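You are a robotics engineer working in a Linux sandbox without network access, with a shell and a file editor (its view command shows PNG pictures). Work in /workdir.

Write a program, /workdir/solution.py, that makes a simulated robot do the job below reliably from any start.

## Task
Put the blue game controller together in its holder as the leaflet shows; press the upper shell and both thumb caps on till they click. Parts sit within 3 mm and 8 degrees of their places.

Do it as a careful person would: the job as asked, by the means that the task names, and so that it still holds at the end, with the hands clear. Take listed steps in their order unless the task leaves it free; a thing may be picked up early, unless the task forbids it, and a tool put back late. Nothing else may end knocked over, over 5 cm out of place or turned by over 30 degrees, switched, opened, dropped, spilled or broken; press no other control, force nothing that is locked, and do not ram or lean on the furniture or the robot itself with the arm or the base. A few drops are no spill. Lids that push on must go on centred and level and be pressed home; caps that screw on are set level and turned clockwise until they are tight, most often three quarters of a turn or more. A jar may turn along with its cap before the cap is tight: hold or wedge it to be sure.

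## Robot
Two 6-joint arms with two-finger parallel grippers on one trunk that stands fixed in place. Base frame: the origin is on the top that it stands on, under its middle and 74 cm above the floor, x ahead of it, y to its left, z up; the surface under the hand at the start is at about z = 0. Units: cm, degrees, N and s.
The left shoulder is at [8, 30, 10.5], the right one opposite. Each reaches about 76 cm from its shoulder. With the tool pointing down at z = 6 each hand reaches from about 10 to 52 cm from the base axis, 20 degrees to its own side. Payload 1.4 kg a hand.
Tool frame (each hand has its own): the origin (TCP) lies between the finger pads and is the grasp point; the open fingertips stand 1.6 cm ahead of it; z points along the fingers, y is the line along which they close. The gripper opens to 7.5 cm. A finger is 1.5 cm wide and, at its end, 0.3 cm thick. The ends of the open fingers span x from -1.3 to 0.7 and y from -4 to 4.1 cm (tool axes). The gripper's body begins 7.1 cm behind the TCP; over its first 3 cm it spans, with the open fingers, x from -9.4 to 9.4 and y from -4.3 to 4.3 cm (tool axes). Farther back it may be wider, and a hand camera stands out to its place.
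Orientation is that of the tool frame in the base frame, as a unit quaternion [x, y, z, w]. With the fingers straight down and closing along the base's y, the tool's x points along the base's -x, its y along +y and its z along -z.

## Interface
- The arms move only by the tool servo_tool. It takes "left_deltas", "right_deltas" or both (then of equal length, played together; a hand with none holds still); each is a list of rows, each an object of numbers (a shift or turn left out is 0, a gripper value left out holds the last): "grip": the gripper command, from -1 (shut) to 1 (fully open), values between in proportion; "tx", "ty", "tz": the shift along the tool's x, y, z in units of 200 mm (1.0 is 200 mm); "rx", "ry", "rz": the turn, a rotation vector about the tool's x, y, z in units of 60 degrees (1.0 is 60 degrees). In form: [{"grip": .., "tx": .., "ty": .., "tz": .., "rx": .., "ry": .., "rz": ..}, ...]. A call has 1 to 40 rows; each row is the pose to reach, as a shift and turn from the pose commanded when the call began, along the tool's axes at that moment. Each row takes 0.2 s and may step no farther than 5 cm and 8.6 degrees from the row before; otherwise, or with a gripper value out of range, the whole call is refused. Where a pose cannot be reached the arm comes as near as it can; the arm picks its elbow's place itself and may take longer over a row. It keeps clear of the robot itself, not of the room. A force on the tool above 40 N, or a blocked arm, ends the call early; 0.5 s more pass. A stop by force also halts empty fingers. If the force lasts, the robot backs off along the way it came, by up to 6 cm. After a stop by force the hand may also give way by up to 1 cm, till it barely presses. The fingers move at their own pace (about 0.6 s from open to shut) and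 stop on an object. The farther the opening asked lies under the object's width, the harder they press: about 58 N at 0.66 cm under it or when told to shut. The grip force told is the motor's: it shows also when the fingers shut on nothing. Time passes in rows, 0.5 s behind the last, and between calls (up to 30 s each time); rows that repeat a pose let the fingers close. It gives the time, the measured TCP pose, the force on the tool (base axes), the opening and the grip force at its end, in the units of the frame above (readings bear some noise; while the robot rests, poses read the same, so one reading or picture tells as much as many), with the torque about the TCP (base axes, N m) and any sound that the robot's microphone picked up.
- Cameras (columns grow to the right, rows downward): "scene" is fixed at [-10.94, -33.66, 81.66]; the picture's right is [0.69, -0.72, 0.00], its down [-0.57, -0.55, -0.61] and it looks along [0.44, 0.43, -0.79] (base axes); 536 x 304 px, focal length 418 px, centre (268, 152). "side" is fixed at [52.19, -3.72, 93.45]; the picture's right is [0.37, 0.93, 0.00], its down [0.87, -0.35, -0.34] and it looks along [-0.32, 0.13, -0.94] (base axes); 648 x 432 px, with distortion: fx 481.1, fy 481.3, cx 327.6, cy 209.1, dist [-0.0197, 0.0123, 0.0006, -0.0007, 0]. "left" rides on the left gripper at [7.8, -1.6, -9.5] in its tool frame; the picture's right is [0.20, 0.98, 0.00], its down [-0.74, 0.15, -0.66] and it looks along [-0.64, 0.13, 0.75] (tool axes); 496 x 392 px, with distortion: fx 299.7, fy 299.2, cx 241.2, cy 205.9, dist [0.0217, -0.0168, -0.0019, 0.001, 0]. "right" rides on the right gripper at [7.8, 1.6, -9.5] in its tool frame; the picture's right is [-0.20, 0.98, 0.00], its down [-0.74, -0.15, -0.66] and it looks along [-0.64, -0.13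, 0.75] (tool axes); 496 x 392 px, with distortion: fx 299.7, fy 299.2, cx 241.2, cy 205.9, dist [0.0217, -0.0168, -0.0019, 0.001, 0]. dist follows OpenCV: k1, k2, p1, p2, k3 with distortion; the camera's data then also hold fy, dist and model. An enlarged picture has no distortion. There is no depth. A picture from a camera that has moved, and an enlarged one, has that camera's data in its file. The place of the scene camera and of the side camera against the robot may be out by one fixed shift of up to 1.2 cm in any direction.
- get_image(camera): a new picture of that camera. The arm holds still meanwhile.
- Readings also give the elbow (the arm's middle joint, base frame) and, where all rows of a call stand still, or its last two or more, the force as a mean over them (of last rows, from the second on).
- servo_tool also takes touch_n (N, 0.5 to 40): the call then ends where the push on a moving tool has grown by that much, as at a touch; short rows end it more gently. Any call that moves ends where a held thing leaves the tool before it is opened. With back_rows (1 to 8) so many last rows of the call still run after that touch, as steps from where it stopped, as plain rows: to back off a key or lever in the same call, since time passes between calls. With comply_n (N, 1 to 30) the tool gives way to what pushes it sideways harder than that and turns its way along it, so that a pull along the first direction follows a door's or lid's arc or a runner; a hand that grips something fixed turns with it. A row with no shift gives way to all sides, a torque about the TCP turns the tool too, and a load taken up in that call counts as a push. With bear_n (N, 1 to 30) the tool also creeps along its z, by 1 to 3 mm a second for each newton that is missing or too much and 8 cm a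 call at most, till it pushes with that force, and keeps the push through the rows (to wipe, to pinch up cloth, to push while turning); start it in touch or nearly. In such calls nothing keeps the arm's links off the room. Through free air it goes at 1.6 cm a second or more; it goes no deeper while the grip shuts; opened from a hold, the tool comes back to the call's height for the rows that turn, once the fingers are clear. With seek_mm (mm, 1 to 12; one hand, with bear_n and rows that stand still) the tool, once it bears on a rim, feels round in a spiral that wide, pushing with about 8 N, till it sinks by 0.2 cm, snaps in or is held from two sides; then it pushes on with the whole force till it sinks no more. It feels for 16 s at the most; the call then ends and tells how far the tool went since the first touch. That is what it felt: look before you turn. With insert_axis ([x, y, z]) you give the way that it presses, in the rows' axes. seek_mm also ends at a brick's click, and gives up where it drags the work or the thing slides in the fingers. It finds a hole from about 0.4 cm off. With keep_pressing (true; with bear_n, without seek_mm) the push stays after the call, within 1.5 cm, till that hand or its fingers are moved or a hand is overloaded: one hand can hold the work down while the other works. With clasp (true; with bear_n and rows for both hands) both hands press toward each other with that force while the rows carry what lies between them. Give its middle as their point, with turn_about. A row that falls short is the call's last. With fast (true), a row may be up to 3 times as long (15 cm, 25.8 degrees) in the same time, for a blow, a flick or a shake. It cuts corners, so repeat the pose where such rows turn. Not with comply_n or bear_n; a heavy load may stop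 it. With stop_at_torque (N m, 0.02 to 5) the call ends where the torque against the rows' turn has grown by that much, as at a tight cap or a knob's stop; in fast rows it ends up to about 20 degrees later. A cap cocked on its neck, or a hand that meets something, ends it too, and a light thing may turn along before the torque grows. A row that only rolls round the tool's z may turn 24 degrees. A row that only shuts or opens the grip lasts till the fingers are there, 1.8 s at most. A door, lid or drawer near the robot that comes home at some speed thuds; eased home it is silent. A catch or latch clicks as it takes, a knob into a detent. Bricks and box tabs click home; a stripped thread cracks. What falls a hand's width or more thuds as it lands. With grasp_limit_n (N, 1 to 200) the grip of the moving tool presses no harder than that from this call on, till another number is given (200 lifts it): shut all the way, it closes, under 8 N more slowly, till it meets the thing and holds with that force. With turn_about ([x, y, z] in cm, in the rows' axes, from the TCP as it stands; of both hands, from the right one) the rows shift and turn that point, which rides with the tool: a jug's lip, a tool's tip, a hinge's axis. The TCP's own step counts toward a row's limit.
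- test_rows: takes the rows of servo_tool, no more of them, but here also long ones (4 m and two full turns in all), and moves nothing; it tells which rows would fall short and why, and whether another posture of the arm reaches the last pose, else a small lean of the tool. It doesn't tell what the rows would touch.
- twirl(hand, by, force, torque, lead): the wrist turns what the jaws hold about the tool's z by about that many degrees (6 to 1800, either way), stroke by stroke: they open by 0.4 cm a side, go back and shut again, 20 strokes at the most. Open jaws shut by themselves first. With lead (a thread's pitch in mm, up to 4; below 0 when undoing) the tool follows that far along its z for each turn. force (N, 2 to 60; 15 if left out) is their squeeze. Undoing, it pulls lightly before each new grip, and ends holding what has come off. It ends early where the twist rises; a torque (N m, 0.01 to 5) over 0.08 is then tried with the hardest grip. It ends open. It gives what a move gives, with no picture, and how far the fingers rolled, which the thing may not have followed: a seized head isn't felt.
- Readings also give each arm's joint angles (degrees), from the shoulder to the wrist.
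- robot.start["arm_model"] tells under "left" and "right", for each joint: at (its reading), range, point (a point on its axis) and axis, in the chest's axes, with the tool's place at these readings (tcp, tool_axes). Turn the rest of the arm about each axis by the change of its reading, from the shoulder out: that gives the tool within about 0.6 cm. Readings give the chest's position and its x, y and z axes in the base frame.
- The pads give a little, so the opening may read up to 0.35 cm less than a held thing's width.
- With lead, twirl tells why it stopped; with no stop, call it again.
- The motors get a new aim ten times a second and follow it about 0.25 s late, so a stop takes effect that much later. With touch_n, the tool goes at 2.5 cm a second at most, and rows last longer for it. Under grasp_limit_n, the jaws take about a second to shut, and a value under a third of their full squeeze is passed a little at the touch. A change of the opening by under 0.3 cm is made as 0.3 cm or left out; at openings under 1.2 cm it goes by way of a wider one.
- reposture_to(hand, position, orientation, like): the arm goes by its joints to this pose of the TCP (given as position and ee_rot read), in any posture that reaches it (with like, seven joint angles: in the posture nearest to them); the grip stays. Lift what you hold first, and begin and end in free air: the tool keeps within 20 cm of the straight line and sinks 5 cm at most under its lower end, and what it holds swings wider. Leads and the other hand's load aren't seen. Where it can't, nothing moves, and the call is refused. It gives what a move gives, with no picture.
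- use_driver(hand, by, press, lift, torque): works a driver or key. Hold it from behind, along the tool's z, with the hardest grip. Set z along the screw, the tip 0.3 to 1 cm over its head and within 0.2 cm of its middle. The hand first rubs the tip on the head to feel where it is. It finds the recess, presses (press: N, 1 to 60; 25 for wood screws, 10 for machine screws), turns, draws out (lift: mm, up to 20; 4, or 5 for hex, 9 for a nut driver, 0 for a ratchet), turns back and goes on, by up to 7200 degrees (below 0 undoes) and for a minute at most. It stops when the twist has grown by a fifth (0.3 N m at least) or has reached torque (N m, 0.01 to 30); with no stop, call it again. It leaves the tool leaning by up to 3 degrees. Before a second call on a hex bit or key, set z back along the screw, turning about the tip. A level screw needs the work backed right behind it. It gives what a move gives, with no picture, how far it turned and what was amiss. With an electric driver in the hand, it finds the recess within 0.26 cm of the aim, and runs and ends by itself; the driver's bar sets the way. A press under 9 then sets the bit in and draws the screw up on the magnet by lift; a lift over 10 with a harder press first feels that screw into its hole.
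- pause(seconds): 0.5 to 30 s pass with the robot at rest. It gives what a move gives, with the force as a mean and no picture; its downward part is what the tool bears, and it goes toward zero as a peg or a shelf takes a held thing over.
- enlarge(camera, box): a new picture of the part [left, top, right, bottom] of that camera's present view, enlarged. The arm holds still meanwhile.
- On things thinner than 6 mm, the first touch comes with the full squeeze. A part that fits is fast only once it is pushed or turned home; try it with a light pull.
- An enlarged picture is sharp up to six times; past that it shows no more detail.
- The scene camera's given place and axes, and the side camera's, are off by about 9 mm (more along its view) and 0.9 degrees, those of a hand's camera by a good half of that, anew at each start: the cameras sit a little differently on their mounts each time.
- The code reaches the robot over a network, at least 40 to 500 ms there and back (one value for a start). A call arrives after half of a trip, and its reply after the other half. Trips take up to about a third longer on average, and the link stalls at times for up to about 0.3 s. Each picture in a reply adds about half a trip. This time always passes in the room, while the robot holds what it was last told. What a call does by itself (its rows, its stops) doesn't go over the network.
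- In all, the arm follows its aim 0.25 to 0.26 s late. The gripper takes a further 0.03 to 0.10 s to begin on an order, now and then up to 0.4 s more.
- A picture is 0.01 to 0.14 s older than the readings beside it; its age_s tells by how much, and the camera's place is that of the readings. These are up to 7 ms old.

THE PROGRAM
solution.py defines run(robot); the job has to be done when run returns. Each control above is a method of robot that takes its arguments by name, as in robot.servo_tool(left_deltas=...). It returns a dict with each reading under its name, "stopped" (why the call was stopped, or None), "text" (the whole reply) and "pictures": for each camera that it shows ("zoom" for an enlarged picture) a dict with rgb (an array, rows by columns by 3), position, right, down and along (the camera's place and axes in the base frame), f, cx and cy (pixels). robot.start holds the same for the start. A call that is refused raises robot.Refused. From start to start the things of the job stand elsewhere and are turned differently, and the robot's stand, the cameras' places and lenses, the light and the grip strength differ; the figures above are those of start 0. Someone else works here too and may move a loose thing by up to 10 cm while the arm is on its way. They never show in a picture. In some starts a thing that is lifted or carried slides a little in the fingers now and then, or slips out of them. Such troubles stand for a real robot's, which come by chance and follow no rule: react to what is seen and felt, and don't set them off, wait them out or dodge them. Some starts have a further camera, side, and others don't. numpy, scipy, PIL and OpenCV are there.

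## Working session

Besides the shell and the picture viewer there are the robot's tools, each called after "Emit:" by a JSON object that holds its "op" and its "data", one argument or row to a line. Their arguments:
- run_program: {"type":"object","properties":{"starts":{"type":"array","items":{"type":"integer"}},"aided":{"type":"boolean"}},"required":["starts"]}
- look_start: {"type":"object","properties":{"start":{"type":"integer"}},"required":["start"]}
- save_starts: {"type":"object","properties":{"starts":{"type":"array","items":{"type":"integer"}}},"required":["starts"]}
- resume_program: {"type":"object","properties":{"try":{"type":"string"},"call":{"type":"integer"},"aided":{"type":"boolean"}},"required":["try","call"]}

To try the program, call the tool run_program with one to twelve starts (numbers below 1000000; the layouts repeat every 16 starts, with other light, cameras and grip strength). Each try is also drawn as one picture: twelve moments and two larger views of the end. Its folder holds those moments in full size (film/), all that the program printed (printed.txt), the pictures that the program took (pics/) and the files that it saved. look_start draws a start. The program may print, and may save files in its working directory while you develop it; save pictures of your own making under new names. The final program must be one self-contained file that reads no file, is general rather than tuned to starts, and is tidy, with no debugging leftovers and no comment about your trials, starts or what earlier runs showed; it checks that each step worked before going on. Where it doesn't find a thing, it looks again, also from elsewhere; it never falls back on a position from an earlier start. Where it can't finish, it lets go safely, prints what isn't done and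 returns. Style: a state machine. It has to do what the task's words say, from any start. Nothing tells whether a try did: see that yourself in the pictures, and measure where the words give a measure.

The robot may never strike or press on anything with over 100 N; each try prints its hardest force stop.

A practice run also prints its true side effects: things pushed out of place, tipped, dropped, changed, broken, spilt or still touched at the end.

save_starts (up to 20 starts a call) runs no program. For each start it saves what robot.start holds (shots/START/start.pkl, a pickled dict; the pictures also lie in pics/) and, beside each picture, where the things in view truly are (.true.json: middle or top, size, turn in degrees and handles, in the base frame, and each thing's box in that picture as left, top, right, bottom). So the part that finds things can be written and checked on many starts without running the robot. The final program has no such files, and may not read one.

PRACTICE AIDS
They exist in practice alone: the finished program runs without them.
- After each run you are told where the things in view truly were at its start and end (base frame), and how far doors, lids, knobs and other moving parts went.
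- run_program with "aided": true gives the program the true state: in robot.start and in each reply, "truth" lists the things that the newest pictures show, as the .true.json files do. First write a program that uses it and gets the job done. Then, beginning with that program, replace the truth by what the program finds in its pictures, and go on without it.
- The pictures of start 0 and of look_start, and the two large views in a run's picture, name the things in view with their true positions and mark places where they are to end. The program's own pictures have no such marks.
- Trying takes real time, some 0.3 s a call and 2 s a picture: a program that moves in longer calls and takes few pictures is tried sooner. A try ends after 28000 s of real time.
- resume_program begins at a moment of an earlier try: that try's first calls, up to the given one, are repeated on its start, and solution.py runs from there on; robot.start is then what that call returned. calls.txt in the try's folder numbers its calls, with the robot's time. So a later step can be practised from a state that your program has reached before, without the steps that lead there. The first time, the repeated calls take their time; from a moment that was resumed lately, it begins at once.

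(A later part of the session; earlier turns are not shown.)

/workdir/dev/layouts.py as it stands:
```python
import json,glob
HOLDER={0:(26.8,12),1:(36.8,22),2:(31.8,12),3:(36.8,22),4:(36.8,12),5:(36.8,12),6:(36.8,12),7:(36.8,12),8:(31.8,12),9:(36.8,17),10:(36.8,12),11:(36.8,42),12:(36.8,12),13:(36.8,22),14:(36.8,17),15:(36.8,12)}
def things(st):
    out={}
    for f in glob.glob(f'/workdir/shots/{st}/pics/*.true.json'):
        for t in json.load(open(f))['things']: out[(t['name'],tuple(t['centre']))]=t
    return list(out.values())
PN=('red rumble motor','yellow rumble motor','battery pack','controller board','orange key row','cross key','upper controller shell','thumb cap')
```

```bash
cd /workdir && cat src/d_fit.py src/c_models.py
```

```text
# ---------------------------------------------------------------- fitting meshes to pictures

# Log colour to (brightness, red-green, yellow-blue); brightness counts less, for shadows.
OPPONENT = np.array([[0.25, 0.25, 0.25], [0.9, -0.9, 0.0], [0.5, 0.5, -1.0]], np.float32)


def opponent(rgb):
    return np.log(np.asarray(rgb, np.float32) + 12) @ OPPONENT.T


class View:
    """A picture without distortion, and the pose of its camera."""

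    def __init__(self, picture, camera_pose=None):
        self.rgb = np.asarray(picture["rgb"], np.float32)
        self.height, self.width = self.rgb.shape[:2]
        self.f = float(picture["f"])
        self.centre = np.array([picture["cx"], picture["cy"]], float) - 0.5
        if picture.get("dist") is not None:
            K = np.array([[self.f, 0, self.centre[0]], [0, self.f, self.centre[1]], [0, 0, 1]])
            lens = K.copy()
            lens[1, 1] = picture.get("fy", self.f)
            maps = cv2.initUndistortRectifyMap(lens, np.asarray(picture["dist"], float), None, K,
                                               (self.width, self.height), cv2.CV_32FC1)
            self.rgb = cv2.remap(self.rgb, *maps, cv2.INTER_LINEAR, borderMode=cv2.BORDER_REPLICATE)
        if camera_pose is None:
            axes = np.c_[picture["right"], picture["down"], picture["along"]]
            camera_pose = pose(picture["position"], Rotation.from_matrix(axes).as_matrix())
        self.pose = camera_pose

    def project(self, points):
        """Pixels and depths of points."""
        local = apply(inv(self.pose), points)
        depth = local[..., 2]
        return self.centre + self.f * local[..., :2] / np.maximum(depth, 0.5)[..., None], depth

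    def on_plane(self, pixels, height=0.0):
        rays = np.c_[(np.atleast_2d(pixels) - self.centre) / self.f, np.ones(len(np.atleast_2d(pixels)))]
        rays = rays @ self.pose[:3, :3].T
        reach = (height - self.pose[2, 3]) / np.minimum(rays[:, 2], -1e-3)
        return self.pose[:3, 3] + rays * reach[:, None]

    def holds(self, pixels, margin=0.0):
        return ((pixels > margin) & (pixels < np.array([self.width, self.height]) - 1 - margin)).all(-1)

    def box(self, point, size):
        """The part of the picture that shows `size` cm around a point, enlarged six times at most."""
        pixel, depth = self.project(point)
        whole = np.array([self.width, self.height], float)
        half = whole / 2 * np.clip(self.f * size / max(depth, 1.0) / whole.min(), 1 / 6, 1)
        middle = np.clip(pixel, half, whole - half)
        return np.clip(np.r_[middle - half, middle + half], 0, np.tile(whole, 2)).tolist()

    def sample(self, pixels):
        pixels = np.asarray(pixels, np.float32)
        return cv2.remap(self.rgb, pixels[..., 0], pixels[..., 1], cv2.INTER_LINEAR,
                         borderMode=cv2.BORDER_REPLICATE)


class Render:
    """Tells which face of some placed meshes a view shows at a pixel."""

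    def __init__(self, view, placed):
        corners = np.vstack([apply(T, mesh.points)[mesh.faces] for mesh, T in placed])
        colours = np.vstack([mesh.colours for mesh, _ in placed])
        kinds = np.concatenate([mesh.kinds for mesh, _ in placed])
        normals = np.cross(corners[:, 1] - corners[:, 0], corners[:, 2] - corners[:, 0])
        normals /= np.linalg.norm(normals, axis=1)[:, None] + 1e-12
        pixels, depth = view.project(corners)
        corner = np.concatenate([pixels, np.ones(pixels.shape[:2] + (1,))], -1)
        keep = ((depth > 0.5).all(1) & (np.linalg.det(corner) < -0.02) & (pixels.max(1) > 0).all(1)
                & (pixels.min(1) < (view.width, view.height)).all(1))
        self.low, self.high = pixels[keep].min(1), pixels[keep].max(1)
        self.weights = np.linalg.inv(corner[keep])
        self.planes = np.vstack([np.einsum("fij,fj->fi", self.weights, 1 / depth[keep]), np.zeros(3)])
        shade = 0.62 + 0.38 * np.maximum(normals[keep, 2:], 0)
        self.colours = np.vstack([colours[keep] * shade, TABLE])
        self.kinds = kinds[keep]

    def faces_at(self, pixels):
        """Index of the nearest face at each pixel (-1 is the table), and the colour that it has there."""
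        x, y = pixels[:, :1].astype(np.float32), pixels[:, 1:].astype(np.float32)
        point, face = np.nonzero((x >= self.low[:, 0]) & (x <= self.high[:, 0])
                                 & (y >= self.low[:, 1]) & (y <= self.high[:, 1]))
        where = np.c_[pixels[point], np.ones(len(point))]
        inside = (np.einsum("ni,nij->nj", where, self.weights[face]) > -1e-6).all(1)
        in_hole = np.bincount(point[inside & (self.kinds[face] == MOUTH)], minlength=len(pixels)) > 1
        inside &= ~in_hole[point] | (self.kinds[face] == SOLID)
        order = np.argsort((where[inside] * self.planes[face[inside]]).sum(1))
        found = np.full(len(pixels), -1)
        found[point[inside][order]] = face[inside][order]
        return found, self.colours[found] * np.where(in_hole, 0.45, 1.0)[:, None]

    def nearness(self, faces, pixels):
        return (np.c_[pixels, np.ones(len(pixels))] * self.planes[faces]).sum(1)


class Edges:
    """Points on the edges that a placed mesh should show in a view, with their colour steps."""

    def __init__(self, view, mesh, T, others=(), spacing=4.0):
        self.view = view
        ends, depth = view.project(apply(T, mesh.points)[mesh.lines])
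        along = ends[:, 1] - ends[:, 0]
        length = np.linalg.norm(along, axis=1) * (depth > 0.5).all(1)
        spacing = max(spacing, np.minimum(length, 500).sum() / 5000)
        total = np.cumsum(np.minimum(length, 2000))
        marks = np.arange(spacing / 2, total[-1], spacing)
        line = np.searchsorted(total, marks)
        share = 1 - (total[line] - marks) / np.minimum(length[line], 2000)
        start, end = mesh.points[mesh.lines[line].T]
        points = start + share[:, None] * (end - start)
        pixels, depth = view.project(apply(T, points))
        normals = np.c_[along[line, 1], -along[line, 0]] / length[line, None]

        render = Render(view, [(mesh, T), *others])
        (front, ahead), (back, behind) = (render.faces_at(pixels + side * normals) for side in (1.5, -1.5))
        nearest = np.maximum(render.nearness(front, pixels), render.nearness(back, pixels))
        steps = opponent(ahead) - opponent(behind)
        size = np.linalg.norm(steps, axis=1)
        keep = view.holds(pixels, 3) & (np.abs(nearest * depth - 1) * depth < 0.02) & (size > 0.1)
        self.points, self.pixels, self.normals = points[keep], pixels[keep], normals[keep]
        self.size, self.trust = size[keep], np.ones((keep.sum(), 3), np.float32)
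        self.trust[np.linalg.norm(steps[keep, 1:], axis=1) > 0.12, 0] = 0.5
        steps = steps[keep] * self.trust
        self.steps = steps / np.linalg.norm(steps, axis=1)[:, None]

    def __len__(self):
        return len(self.points)

    def strength(self, slope, step):
        """0..1: how sharp some edges are, and how well their colour steps agree with the expected
        ones.  Both are indexed by point first.  Shadows may turn a step round, so each counts a little."""
        extra = (slice(None),) + (None,) * (step.ndim - 2)
        step = step * self.trust[extra]
        agreement = (step * self.steps[extra]).sum(-1) / np.sqrt((step ** 2).sum(-1) + 1e-9)
        slope = (slope ** 2).sum(-1)
        return slope / (slope + (0.012 + 0.03 * self.size[extra]) ** 2) * (0.3 + 0.7 * np.maximum(agreement, 0))

    def search(self, reach):
        """Find the likeliest edges across each point: their offsets in pixels and strengths."""
        offsets = np.arange(-int(reach) - 4, int(reach) + 4.5, 0.5)
        across = self.pixels[:, None] + offsets[:, None] * self.normals[:, None]
        tangent = self.normals[:, None, ::-1] * (1, -1)
        colour = sum(self.view.sample(across + k * tangent) for k in (-1.5, 0, 1.5)) / 3
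        slope = 2 * ndimage.gaussian_filter1d(colour, 1.6, axis=1, order=1)
        step = ndimage.gaussian_filter1d(opponent(colour), 3.2, axis=1, order=1)
        strength = self.strength((slope / (colour + 12)) @ OPPONENT.T, step)
        steepness = np.linalg.norm(slope, axis=2)
        before, here, after = steepness[:, :-2], steepness[:, 1:-1], steepness[:, 2:]
        peaks = strength[:, 1:-1] * ((here > before) & (here >= after))
        exact = offsets[1:-1] + 0.25 * (after - before) / np.maximum(2 * here - before - after, 1e-6)
        best = np.argsort(-peaks, axis=1)[:, :4]
        self.offsets = np.take_along_axis(exact, best, 1)
        self.strengths = np.take_along_axis(peaks, best, 1)

    def match(self, T, spread):
        """Distance of each point, placed by T, to its likeliest edge, and the belief in it."""
        pixels, _ = self.view.project(apply(T, self.points))
        gaps = self.offsets - ((pixels - self.pixels) * self.normals).sum(1)[:, None]
        belief = self.strengths * np.exp(-0.5 * (gaps / spread) ** 2)
        best = belief.argmax(1)[:, None]
        return np.take_along_axis(gaps, best, 1)[:, 0], np.take_along_axis(belief, best, 1)[:, 0]

    def jacobian(self, T):
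        """Pixels that each point moves across its edge for each unit of a step of T."""
        world = apply(T, self.points)
        pixels, depth = self.view.project(world)
        local = np.c_[self.view.f * self.normals, -((pixels - self.view.centre) * self.normals).sum(1)]
        shift = (local / depth[:, None]) @ self.view.pose[:3, :3].T
        return np.c_[shift, np.radians(np.cross(world - T[:3, 3], shift))]


class Fit:
    """The pose at which a mesh best explains the edges in some views.

    `slack` holds the standard deviations of the guess along the base's axes and about its own.
    `score` is the share of the expected edges that were found, `doubt` the deviations that remain.
    """

    def __init__(self, views, mesh, guess, slack, others=(), reach=8.0, start=None):
        axes = block_diag(np.eye(3), guess[:3, :3])
        prior = axes @ np.diag(1 / np.asarray(slack, float) ** 2) @ axes.T
        self.pose = guess if start is None else start
        self.score, self.count, self.doubt = 0.0, 0, np.asarray(slack, float)
        for spreads in ((reach, reach, reach / 1.5, reach / 2), (reach / 2, reach / 3, 2, 1.5), (1.5, 1, 1)):
            edges = [e for e in (Edges(v, mesh, self.pose, others) for v in views) if len(e) > 5]
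            if not edges:
                self.score = 0.0
                return
            for e in edges:
                e.search(1.5 * spreads[0])
            for spread in spreads:
                gap, belief = np.hstack([e.match(self.pose, spread) for e in edges])
                J = np.vstack([e.jacobian(self.pose) for e in edges])
                weighted = J.T * belief / (1.3 * spread) ** 2
                information = weighted @ J + prior
                pull = weighted @ gap + prior @ step_between(self.pose, guess)
                self.pose = nudged(self.pose, np.linalg.solve(information, pull))
        belief = np.concatenate([e.match(self.pose, 1.2)[1] for e in edges])
        self.score, self.count = float(belief.mean()), len(belief)
        self.doubt = np.sqrt(np.diag(np.linalg.inv(information)))


def sweep(view, mesh, guesses, radius, others=(), keep=1):
    """Slide the edges of each guessed pose over the picture, by up to `radius` cm.

    Gives the best (score, pose) pairs; the poses keep their heights.
    """
    depth = view.project(guesses[0][:3, 3])[1]
    cell = max(1.0, view.f / depth * np.ptp(mesh.points[:, :2], axis=0).max() / 70, view.f / depth * radius / 28)
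    colours = opponent(cv2.GaussianBlur(view.rgb, (0, 0), 0.7 * cell))
    rows, columns = int(view.height / cell), int(view.width / cell)
    shrink = np.float32([[cell, 0, 0], [0, cell, 0]])
    colours = cv2.warpAffine(colours, shrink, (columns, rows), flags=cv2.INTER_LINEAR | cv2.WARP_INVERSE_MAP)
    span = int(radius * view.f / depth / cell) + 1
    slopes = [np.pad(g, ((span + 1,) * 2, (span + 1,) * 2, (0, 0))) for g in np.gradient(colours, axis=(1, 0))]
    windows = [np.lib.stride_tricks.sliding_window_view(g, (2 * span + 1,) * 2, (0, 1)) for g in slopes]
    results = []
    for guess in guesses:
        edges = Edges(view, mesh, guess, others, spacing=max(2.5, 2 * cell))
        if len(edges) < 8:
            continue
        x, y = np.round(edges.pixels / cell).astype(int).T + 1
        normals = edges.normals.astype(np.float32)[:, :, None, None, None]
        gradient = np.moveaxis(windows[0][y, x] * normals[:, 0] + windows[1][y, x] * normals[:, 1], 1, -1)
        scores = edges.strength(0.6 * gradient, gradient).mean(0)
        row, column = np.unravel_index(scores.argmax(), scores.shape)
        middle = apply(guess, edges.points.mean(0))
        shifted = view.project(middle)[0] + cell * np.array([column - span, row - span])
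        shift = view.on_plane(shifted, middle[2])[0] - middle
        results.append((float(scores.max()), pose(shift) @ guess))
    return sorted(results, key=lambda r: -r[0])[:keep]


def close_fit(views, mesh, guess, slack, others=(), radius=0.3):
    """The best of a few fits that set out from a guess, and from the best place within a radius of it."""
    starts = [(2.0, guess), (5.0, guess)] + [(5.0, T) for _, T in sweep(views[0], mesh, [guess], radius, others)]
    rough = max((Fit(views[:1], mesh, guess, slack, others, *start) for start in starts), key=lambda fit: fit.score)
    return Fit(views, mesh, guess, slack, others, 4.0 if views[1:] else 2.0, rough.pose)


def best_fit(view, mesh, guesses, radius, slack, others=(), tries=3):
    """The best fit from the likeliest of some guesses, each slid by up to a radius."""
    starts = [T for _, T in sweep(view, mesh, guesses, radius, others, tries)] or guesses[:1]
    return max((close_fit([view], mesh, T, slack, others) for T in starts), key=lambda fit: fit.score)


def backdrop(view, mesh, T):
    """A placed mesh that looks the same in a view, but lies so far off that it hides nothing."""
    eye = view.pose[:3, 3]
    return mesh, pose(-eye, 2 * np.eye(3)) @ T


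def reckoned(seen, eye, expected, slack, doubt):
    """The shift along the line of sight that best squares a point that was seen with its expected place.

    Only its size tells how far off a thing is, which leaves some `doubt`.  `slack` is that of the expected place.
    """
    sight = (seen - eye) / norm(seen - eye)
    weights = sight / np.square(slack)
    return pose(sight * (weights @ (expected - seen)) / (weights @ sight + 1 / doubt ** 2))


# ---------------------------------------------------------------- the things of the job
# The holder's frame lies on the table under the lower shell: x runs along the controller
# to the robot's right, y away from the robot.  A part's frame lies in its underside.

TABLE, BLACK, GREY, WHITE = (85, 125, 100), (42, 42, 44), (165, 165, 165), (205, 205, 200)
BLUE, DEEP_BLUE, ORANGE = (55, 100, 170), (42, 78, 135), (225, 120, 40)

HALF_OUTLINE = np.array([(3.77, -0.97), (4.07, -2.81), (4.33, -3.53), (4.85, -4.10), (5.56, -4.42), (6.33, -4.44),
                         (7.05, -4.16), (7.59, -3.65), (7.91, -2.97), (7.94, -2.23), (7.46, 0.83), (7.50, 2.36),
                         (7.32, 3.27), (6.85, 3.97), (6.14, 4.45), (5.30, 4.62)])
OUTLINE = np.vstack([HALF_OUTLINE, HALF_OUTLINE[::-1] * (-1, 1)])
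FLOOR, RIM, POST_TOP = 0.9, 1.81, 2.1


def plate_mesh():
    mesh = Mesh().prism((200, 200, 195), oblong(18.92, 12.33, radius=0.77), 0, 0.6)
    pins = [(0, 5.07), (0, -1.42)]
    for side in (1, -1):
        pins += [(side * 4.49, 5.07), (side * 8.05, -0.06), (side * 6.24, -4.89)]
        for y in (5.4, -5.38):
            mesh.patch((150, 150, 150), circle(0.4, side * 8.7, y, 12), 0.6)
    for x, y in pins:
        mesh.loft((200, 200, 195), (circle(0.4, x, y, 10), 0.6), (circle(0.32, x, y, 10), 1.42))
    return mesh


def lower_shell_mesh():
    inner = inset(OUTLINE, 0.23)
    mesh = Mesh().loft(BLUE, (inset(OUTLINE, 0.045), 0.6), (OUTLINE, RIM), (inner, RIM), (inner, FLOOR, DEEP_BLUE))
    for side in (1, -1):
        ring, well = circle(1.24, side * 5.92, -2.36), circle(1.033, side * 5.92, -2.36)
        mesh.loft(BLUE, (ring, FLOOR), (ring, 1.515), (well, 1.515), (well, FLOOR + 0.01, DEEP_BLUE))
        mesh.prism(BLUE, oblong(4.37, 0.22, 0, 1.8 + side * 1.67), FLOOR, 1.25)
        mesh.prism(BLUE, oblong(0.22, 2.3, side * 2.6, 1.8), FLOOR, 1.25)
        for y in (0.33, 3.43):
            mesh.prism(BLUE, circle(0.35, side * 3.5, y, 12), FLOOR, POST_TOP)
        mesh.prism(BLUE, circle(0.187, side * 3.5, 3.43, 10), POST_TOP, 2.7)
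    return mesh


def motor_mesh(band, weight):
    body = circle(0.99, corners=28)
    mesh = Mesh().loft((60, 70, 70), (body, 0), (body, 0.23, band), (body, 1.47, (115, 150, 135)),
                       (body, 1.73, (170, 170, 175)))
    return mesh.prism((150, 110, 25), circle(weight, corners=28), 1.885, 2.3)


def battery_mesh():
    mesh = Mesh().prism(WHITE, oblong(4.8, 3.02, radius=0.185), 0, 1.0)
    for y in (1.0, -1.0):
        mesh.patch(ORANGE, oblong(4.2, 0.5, 0, y), 1.0)
    return mesh.patch(ORANGE, circle(0.33, corners=12), 1.0)


def board_mesh():
    mesh = Mesh().prism((30, 85, 45), oblong(12.4, 4.4, radius=0.57), 0, 0.16)
    for outer, inner in ((oblong(2.395, 2.395, 0, -0.8, 0.29), oblong(1.477, 1.477, 0, -0.8, 0.01)),
                         (oblong(5.49, 1.39, 0, 1.448, 0.2), oblong(5.075, 0.98, 0, 1.448, 0.01))):
        mesh.loft(GREY, (outer, 0.16), (outer, 0.58), (inner, 0.58), (inner, 0.255, (125, 125, 125)))
    for x in (5.0, -5.0):
        box, stick = oblong(1.58, 1.58, x), circle(0.21, x, 0, 10)
        mesh.loft((80, 100, 85), (box, 0.16), (box, 1.067, GREY))
        mesh.prism(BLACK, circle(0.44, x, 0, 12), 1.067, 1.29)
        mesh.loft(WHITE, (stick, 1.29), (stick, 1.95), (circle(0.12, x, 0, 10), 2.09))
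    return mesh


def key_row_mesh():
    strip = oblong(5.0, 0.9)
    mesh = Mesh().loft((75, 75, 78), (strip, 0), (strip, 0.52, (50, 50, 52)))
    for x in 1.157 * np.arange(-1.5, 2):
        key, crown = oblong(0.92, 0.835, x, 0, 0.145), oblong(0.6, 0.52, x, 0, 0.08)
        mesh.loft((255, 140, 40), (key, 0.52), (key, 1.48), (crown, 1.7, (220, 120, 38)))
    return mesh


def cross_key_mesh():
    side, disc, arms = (185, 182, 150), circle(1.25, corners=24), cross(2.21, 0.806)
    mesh = Mesh().prism(side, oblong(1.4, 1.4), 0, 0.3).loft(side, (disc, 0.3), (disc, 0.51, (160, 157, 130)))
    return mesh.loft(side, (arms, 0.51), (arms, 1.51, (175, 172, 142)), (inset(arms, 0.126), 1.7, (190, 187, 155)))


def upper_shell_mesh():
    top, dark = 1.83, (22, 34, 50)
    mesh = Mesh().loft((65, 110, 185), (OUTLINE, 0), (OUTLINE, top), kind=PIERCED)
    for hole in (circle(0.77, 5.0, 1.86), circle(0.77, -5.0, 1.86), cross(2.37, 0.97, 0, 1.07),
                 oblong(4.52, 0.93, 0, 3.295)):
        mesh.patch(dark, hole, top, MOUTH).patch(dark, hole, top - 0.25, MOUTH)
    return mesh


def cap_mesh():
    stem, head, crown = (circle(radius, corners=24) for radius in (0.58, 1.0, 0.88))
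    return Mesh().loft(BLACK, (stem, 0), (stem, 1.04), (head, 1.04), (head, 1.565, (50, 50, 52)),
                       (crown, 1.7, (56, 56, 58)))


def finger_mesh(opening):
    """Both fingers in the tool frame: wedges whose straight edge faces the hand camera."""
    mesh = Mesh()
    for side in (1, -1):
        rings = []
        for z, back, thickness in ((-7.5, -6.4, 2.38), (-4.78, -6.4, 2.38), (-2.67, -4.36, 1.47),
                                   (-0.86, -2.86, 0.71), (1.6, -0.44, 0.26)):
            front, inner = 0.7 - 0.014 * (1.6 - z), 0.054 * (1.6 - z) - 0.05
            middle = side * (opening + thickness + inner) / 2
            rings.append((oblong(front - back, thickness - inner, (front + back) / 2, middle), z))
        mesh.loft(BLACK, *rings)
    return mesh


PLATE, LOWER_SHELL = plate_mesh(), lower_shell_mesh()
```

```bash
cd /workdir && cat dev/tail.py dev/drop.py dev/r.py dev/ck.py dev/load.py lg
```

```text
# ======== dev tail: logging, checkpoints
import pickle, time, os, glob, sys
np.set_printoptions(precision=2,suppress=True,linewidth=200)
NAMES={'red motor':'red rumble motor','yellow motor':'yellow rumble motor','battery':'battery pack','board':'controller board','key row':'orange key row','cross key':'cross key','upper shell':'upper controller shell','left thumb cap':'thumb cap','right thumb cap':'thumb cap'}
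class D: fmax=0; clock=0; n=0; calls=0; t0=time.time(); job=None; state=''; fits=[]; log=open('log.txt','w'); truth={}; stop=None; cpu=0
def L(*a): print(f'[{D.calls} {time.time()-D.t0:.0f}s]',*a,file=D.log,flush=True)
_print=print
def print(*a,**k):
    if 'file' not in k: L('PRINT',*a)
    _print(*a,**k)
def vpack(v): return dict(jpg=cv2.imencode('.png',np.clip(v.rgb,0,255).astype('u1'))[1],f=v.f,centre=v.centre,pose=v.pose.copy())
def shot(tag,views,placed):
    ims=[]
    for v in views:
        im=np.clip(255*(np.maximum(v.rgb,0)/255)**0.8,0,255).astype('u1')[...,::-1].copy()
        for k,(mesh,T) in enumerate(placed[:1]):
            e=Edges(v,mesh,T,list(placed[1:]),spacing=4)
            if len(e):
                e.search(3); g,b=e.match(T,1.2)
                for p,bb in zip(e.pixels,b): im[int(round(p[1])),int(round(p[0]))]=(0,255,0) if bb>0.4 else (0,0,255)
        ims.append(cv2.resize(im,(496,392)))
    D.n+=1; os.makedirs('f',exist_ok=True); name='f/%03d_%s'%(D.n,tag.replace(' ','_')); cv2.imwrite(name+'.jpg',np.hstack(ims)); return name
def mname(mesh):
    for p in D.job.bench.parts:
        if p.mesh is mesh: return p.name
    return 'assembly'
_close_fit=close_fit
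def close_fit(views,mesh,guess,slack,others=(),*a,**k):
    f=_close_fit(views,mesh,guess,slack,others,*a,**k); f.args=(views,mesh,guess,slack,others)
    if sys._getframe(1).f_code.co_name not in ('<genexpr>','<listcomp>','locate','best_fit'): note(f,sys._getframe(1).f_code.co_name)
    return f
def note(f,who,extra=''):
    views,mesh,guess,slack,others=f.args
    name=shot(f'{who}_{mname(mesh)}_{f.score:.2f}',views,[(mesh,f.pose),*others])
    pickle.dump(dict(views=[vpack(v) for v in views],mesh=vars(mesh),guess=guess,slack=slack,others=[(vars(m),T) for m,T in others],pose=f.pose),open(name+'.pkl','wb'))
    L(f'   #{D.n} {who} {mname(mesh)} score {f.score:.2f} n {f.count} at',f.pose[:3,3],f'yaw {yaw_of(f.pose):.1f} tilt {tilt_of(f.pose):.1f} moved',step_between(guess,f.pose),extra)
_locate=Bench.locate
def locate(s,*a,**k):
    f=_locate(s,*a,**k); note(f,'locate',a[0].name); return f
Bench.locate=locate
_choose=Job.choose_move
def choose(s,part):
    _choose(s,part); m=s.move; t=m.source@m.grasp
    L('  move',m.hand.name,m.part.name,f'cost {m.cost:.1f}',(m.hold.yaw,round(m.hold.width,2),np.round(m.hold.middle,1).tolist()),'open %.1f'%m.opening,'tool yaw %.0f tilt %.0f'%(yaw_of(t@inv(DOWN)),180-tilt_of(t)),'from',m.source[:3,3],'tilt %.0f'%tilt_of(m.source),'spot',None if m.spot is None else (m.spot[:2,3],round(yaw_of(m.spot)),round(tilt_of(m.spot))),'' if m.pull is None else m.pull,'AT' if m.at_hand() else '')
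Job.choose_move=choose
_measure=Job.measure
def measure(s,*a,**k):
    m=_measure(s,*a,**k); L('  miss',m,'F',s.hand.force,'grip',step_between(np.eye(4),s.move.grasp@s.grip),'err',s.hand.error); return m
Job.measure=measure
_reck=reckoned
def reckoned(seen,eye,expected,*a):
    T=_reck(seen,eye,expected,*a)
    if sys._getframe(1).f_code.co_name!='fit_held': L('  reckoned off',seen+T[:3,3]-expected,'shift',T[:3,3])
    return T
def post(s):
    b=s.bench; ims=[]
    for c in b.cameras+[s.hand]: ims.append(cv2.resize(c.look().rgb[...,::-1].astype('u1'),(600,392)))
    for c in b.cameras+[s.hand]: ims.append(cv2.resize(c.look(s.hand.pose[:3,3]-(0,0,2),16).rgb[...,::-1].astype('u1'),(600,392)))
    k=len(ims)//2; cv2.imwrite('post.jpg',np.vstack([np.hstack(ims[:k]),np.hstack(ims[k:])]))
    if s.part and NAMES[s.part.name] in D.truth: t=D.truth[NAMES[s.part.name]]; L('  truth',t['name'],t['centre'],t['yaw'],t['tilt'],t['foot_top_z'],'hand',s.hand.pose[:3,3],s.hand.opening)
    return True
_top=TopView.__init__
def top(s,view,shown):
    _top(s,view,shown); im=np.clip(view.sample(view.project(CELLS)[0]),0,255).astype('u1')[...,::-1]*shown[...,None]; c=np.zeros_like(im); c[shown&s.bare]=(60,90,60)
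    for t,col in dict(warm=(0,140,255),blue=(255,80,0),green=(0,255,0),light=(255,255,255),dark=(255,0,255)).items(): c[shown&s.tints[t]]=col
    D.n+=1; os.makedirs('f',exist_ok=True); cv2.imwrite('f/%03d_top.png'%D.n,np.hstack([im[::-1,::-1],c[::-1,::-1]])); pickle.dump(dict(view=vpack(view),shown=shown),open('f/%03d_top.pkl'%D.n,'wb'))
TopView.__init__=top
class Spy:
    def __init__(s,r): s.r=r; s.start=r.start; s.Refused=r.Refused
    def __getattr__(s,n):
        def call(**k):
            t=time.time(); out=getattr(s.r,n)(**k); D.calls+=1; D.cpu+=time.time()-t
            for t in sorted(out.get('truth',[]) or [],key=lambda t:t['centre'][2]): D.truth[t['name']]=t
            D.fmax=max(D.fmax,out.get('left_ft_force',[0,0,0])[2]); D.clock=out.get('clock',0)
            if out.get('stopped'): L('  STOP',out['stopped'])
            x=[p for p in out['text'].split('\n') if not p.startswith(('clock','left_','right_','chest','left joints','right joints','stops so far'))]
            x=[p for p in x if p.strip() and not p.startswith('(')] if n=='servo_tool' else [p for p in x if 'sound' in p or 'click' in p]
            if x: L('  SAYS',x)
            return out
        return call
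def save(job,name):
    b=job.bench; m=job.move; H=lambda h:dict(error=h.error,doubt=h.doubt,mount=h.mount,home=h.home,aim=h.aim,calibrated=h.calibrated)
    d=dict(state=name,calls=D.calls,holder=b.holder,built={k:T for k,(_,T) in b.built.items()},free=b.free,taken=b.taken,poses=[p.pose for p in b.parts],parts=[{k:getattr(p,k) for k in ('fallen','shifted','failed_grasps','false_places','setbacks','moves','approaches','pressings')} for p in b.parts],clicks=job.link.clicks,
           left=H(b.left),right=H(b.right),hand=job.hand.name,part=job.part and job.part.name,start=D.start,cams={c.name:c.lens.pose for c in b.cameras},
           job={k:v for k,v in vars(job).items() if k not in ('bench','hand','part','move','find_holder','link','cover')},cover=job.cover and job.cover.name,
           move=m and dict(part=m.part.name,hand=m.hand.name,hold=vars(m.hold),rest={k:v for k,v in vars(m).items() if k not in ('part','hand','hold')}))
    os.makedirs('ck',exist_ok=True); pickle.dump({k:v for k,v in d.items() if k!='start'},open('ck/%04d.pkl'%D.calls,'wb'))
def restore(job,d,reply):
    b=job.bench; P={p.name:p for p in b.parts}
    if d['holder'] is not None: b.put_holder(d['holder'])
    for k,T in d['built'].items(): b.built[k]=(P[k].mesh,P[k].seat) if k in P else b.built[k]
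    b.free,b.taken=d['free'],d['taken']
    for p,T in zip(b.parts,d['poses']): p.pose=T
    for p,x in zip(b.parts,d.get('parts',[])): vars(p).update(x)
    for c in b.cameras: c.lens.pose=d['cams'][c.name]
    for n in ('left','right'):
        h=getattr(b,n)
        if reply is not None: h.note(reply); h.aim=h.read
        vars(h).update(d[n])
    job.cover=P.get(d.get('cover'))
    if b.holder is not None: b.put_holder(b.holder)
    job.hand=getattr(b,d['hand']); job.part=P.get(d['part']); vars(job).update(d['job'])
    if d['move']:
        m=d['move']; job.move=Move.__new__(Move); vars(job.move).update(m['rest']); job.move.part=P[m['part']]; job.move.hand=getattr(b,m['hand'])
        job.move.hold=Hold(*[m['hold'][k] for k in ('yaw','width','tip','middle','frame') if k in m['hold']])
    D.calls=d['calls']; job.link.clicks=d.get('clicks',0)
def wrap_state(name):
    f=getattr(Job,name)
    def g(s):
        L('==',name,s.part.name if s.part else '',f'(t {D.clock:.0f})'); save(s,name)
        if D.stop and D.stop(s,name): return None
        D.fmax=0
        try: r=f(s)
        finally:
            if name=='press': L('  bore',D.fmax)
        if name=='survey':
            for p in s.bench.parts: L('  found',p.name,None if p.pose is None else (p.pose[:3,3],round(yaw_of(p.pose))))
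        if name in ('inspect','approach') and NAMES[s.part.name] in D.truth: t=D.truth[NAMES[s.part.name]]; L('  truth',t['centre'],t['yaw'],t['tilt'],t['foot_top_z'])
        return r
    g.__name__=name; setattr(Job,name,g)
for _n,_f in list(vars(Job).items()):
    if callable(_f) and getattr(_f,'__code__',None) and _f.__code__.co_argcount==1 and _n in STATES if 'STATES' in globals() else _n in ('find_holder','take_bearings','survey','next_part','search','plan','approach','grasp','set_aside','carry','insert','press','release','inspect','recover','give_up','finish','review','come_down','rake'): wrap_state(_n)
RESUME=None
def run(robot):
    spy=Spy(robot); D.start=None
    if robot.start['clock']>0:
        reply=robot.start; spy.start=pickle.load(open(RESUME[0]+'/start.pkl','rb')); pickle.dump(spy.start,open('start.pkl','wb'))
        D.job=job=Job(spy); d=pickle.load(open(RESUME[0]+'/ck/%04d.pkl'%RESUME[1],'rb')); restore(job,d,reply)
        first=getattr(job,RESUME[2] if len(RESUME)>2 else d['state']); job.find_holder=lambda:first
    else:
        pickle.dump(dict(robot.start),open('start.pkl','wb')); D.job=job=Job(spy)
    job.run(); L('END')
# ======== dev only: let a held part fall now and then, to practise the recovery
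import zlib
class Drop: rng=None; p=0.3; left=4; spare=()
_play=Hand.play
def play(s,poses,opening=None,gain=1.0,**o):
    job=D.job
    if Drop.rng is None:
        st=job.link.start; Drop.rng=np.random.default_rng(zlib.crc32(st['pictures']['scene']['rgb'].tobytes())+D.calls)
        for k in Drop.spare:
            if pickle.load(open(f'/workdir/shots/{k}/start.pkl','rb'))['left_position']==st['left_position']: Drop.left=0
    who=sys._getframe(1).f_code.co_name; up=sys._getframe(2).f_code.co_name
    lifting=who=='go' and up=='grasp'; carrying=who=='travel' and up in ('carry','set_aside')
    if job.grip is not None and Drop.left>0 and (lifting or carrying) and Drop.rng.random()<Drop.p*(0.3 if lifting else 0.7):
        Drop.left-=1; n=int(Drop.rng.integers(len(poses)))+1
        _play(s,poses[:n],opening,gain,**o); w=s.opening
        L('  DROP',job.move.part.name,'at',job.held_middle(),'holder frame',apply(inv(job.bench.holder),job.held_middle()))
        _play(s,[poses[n-1]]*3,min(w+1.0,7.5),0.0); _play(s,[poses[n-1]]*3,0,0.0)
        return 'the held thing left the tool'
    return _play(s,poses,opening,gain,**o)
Hand.play=play
def _stop(s,n):
    if n in ('recover','give_up') and s.bench.holder is not None:
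        post(s); os.rename('post.jpg','post%04d.jpg'%D.calls)
    return D.calls>1500
D.stop=_stop
if 'Drop' in globals(): Drop.spare=(12,15)
exec(open('/workdir/dev/load.py').read())
_src=open('/workdir/dev/tail.py').read()
exec(_src[_src.index('def restore'):_src.index('def wrap_state')])
class D: calls=0
def from_ck(run,calls):
    class R: start=pickle.load(open(f'/workdir/runs/{run}/start.pkl','rb'))
    job=Job(R); d=pickle.load(open(f'/workdir/runs/{run}/ck/%04d.pkl'%calls,'rb')); restore(job,d,None); return job
import pickle,sys,time,json,os,glob
sys.path.insert(0,'/workdir'); sys.path.insert(0,'/workdir/dev')
for f in sorted(glob.glob('/workdir/src/[a-z]_*.py')): exec(compile(open(f).read(),f,'exec'))
from layouts import *
np.set_printoptions(precision=2,suppress=True,linewidth=200)
class FakeRobot:
    Refused=KeyError
    def __init__(s,st): s.start=pickle.load(open(f'/workdir/shots/{st}/start.pkl','rb'))
    def get_image(s,camera): return dict(s.start,text='')
    def enlarge(s,camera,box):
        v=View(s.start['pictures'][camera]); k=v.width/(box[2]-box[0])
        M=np.float32([[k,0,-k*box[0]+(k-1)/2],[0,k,-k*box[1]+(k-1)/2]])
        return {'text':'','pictures':{'zoom':dict(rgb=cv2.warpAffine(v.rgb,M,(v.width,v.height),flags=cv2.INTER_CUBIC),f=v.f*k,cx=k*(v.centre[0]+.5-box[0]),cy=k*(v.centre[1]+.5-box[1]))}}
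def draw(view,placed,gamma=0.8,scale=1):
    im=np.clip(255*(np.maximum(view.rgb,0)/255)**gamma,0,255).astype('u1')[...,::-1].copy()
    if scale!=1: im=cv2.resize(im,None,fx=scale,fy=scale,interpolation=cv2.INTER_CUBIC)
    for k,(mesh,T) in enumerate(placed):
        e=Edges(view,mesh,T,placed[:k]+placed[k+1:],spacing=4)
        if len(e):
            e.search(3); g,b=e.match(T,1.2)
            for p,bb in zip(e.pixels,b): cv2.circle(im,tuple(np.round((p+0.5)*scale-0.5).astype(int)),1 if scale>1.4 else 0,(0,255,0) if bb>0.4 else (0,0,255),-1)
    return im
def grid(ims,cols,path='/tmp/m.png'):
    h=max(i.shape[0] for i in ims); w=max(i.shape[1] for i in ims)
    ims=[np.pad(i,((0,h-i.shape[0]),(0,w-i.shape[1]),(0,0))) for i in ims]
    ims+=[ims[0]*0]*(-len(ims)%cols)
    cv2.imwrite(path,np.vstack([np.hstack(ims[i:i+cols]) for i in range(0,len(ims),cols)]))
def loadfit(p):
    d=pickle.load(open(p,'rb')); vs=[]
    for v in d['views']:
        V=View.__new__(View); V.rgb=cv2.imdecode(v['jpg'],1).astype(np.float32); V.height,V.width=V.rgb.shape[:2]; V.f,V.centre,V.pose=v['f'],v['centre'],v['pose']; vs.append(V)
    def M(x): m=Mesh(); vars(m).update(x); return m
    return vs,M(d['mesh']),d['guess'],d['slack'],[(M(m),T) for m,T in d['others']],d['pose']
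#!/bin/bash
# lg RUN [pattern to drop]
grep -v "${2:-#}" /workdir/runs/$1*/log.txt | sed 's/ err .*//; s/  */ /g' | cut -c1-${3:-190}
```

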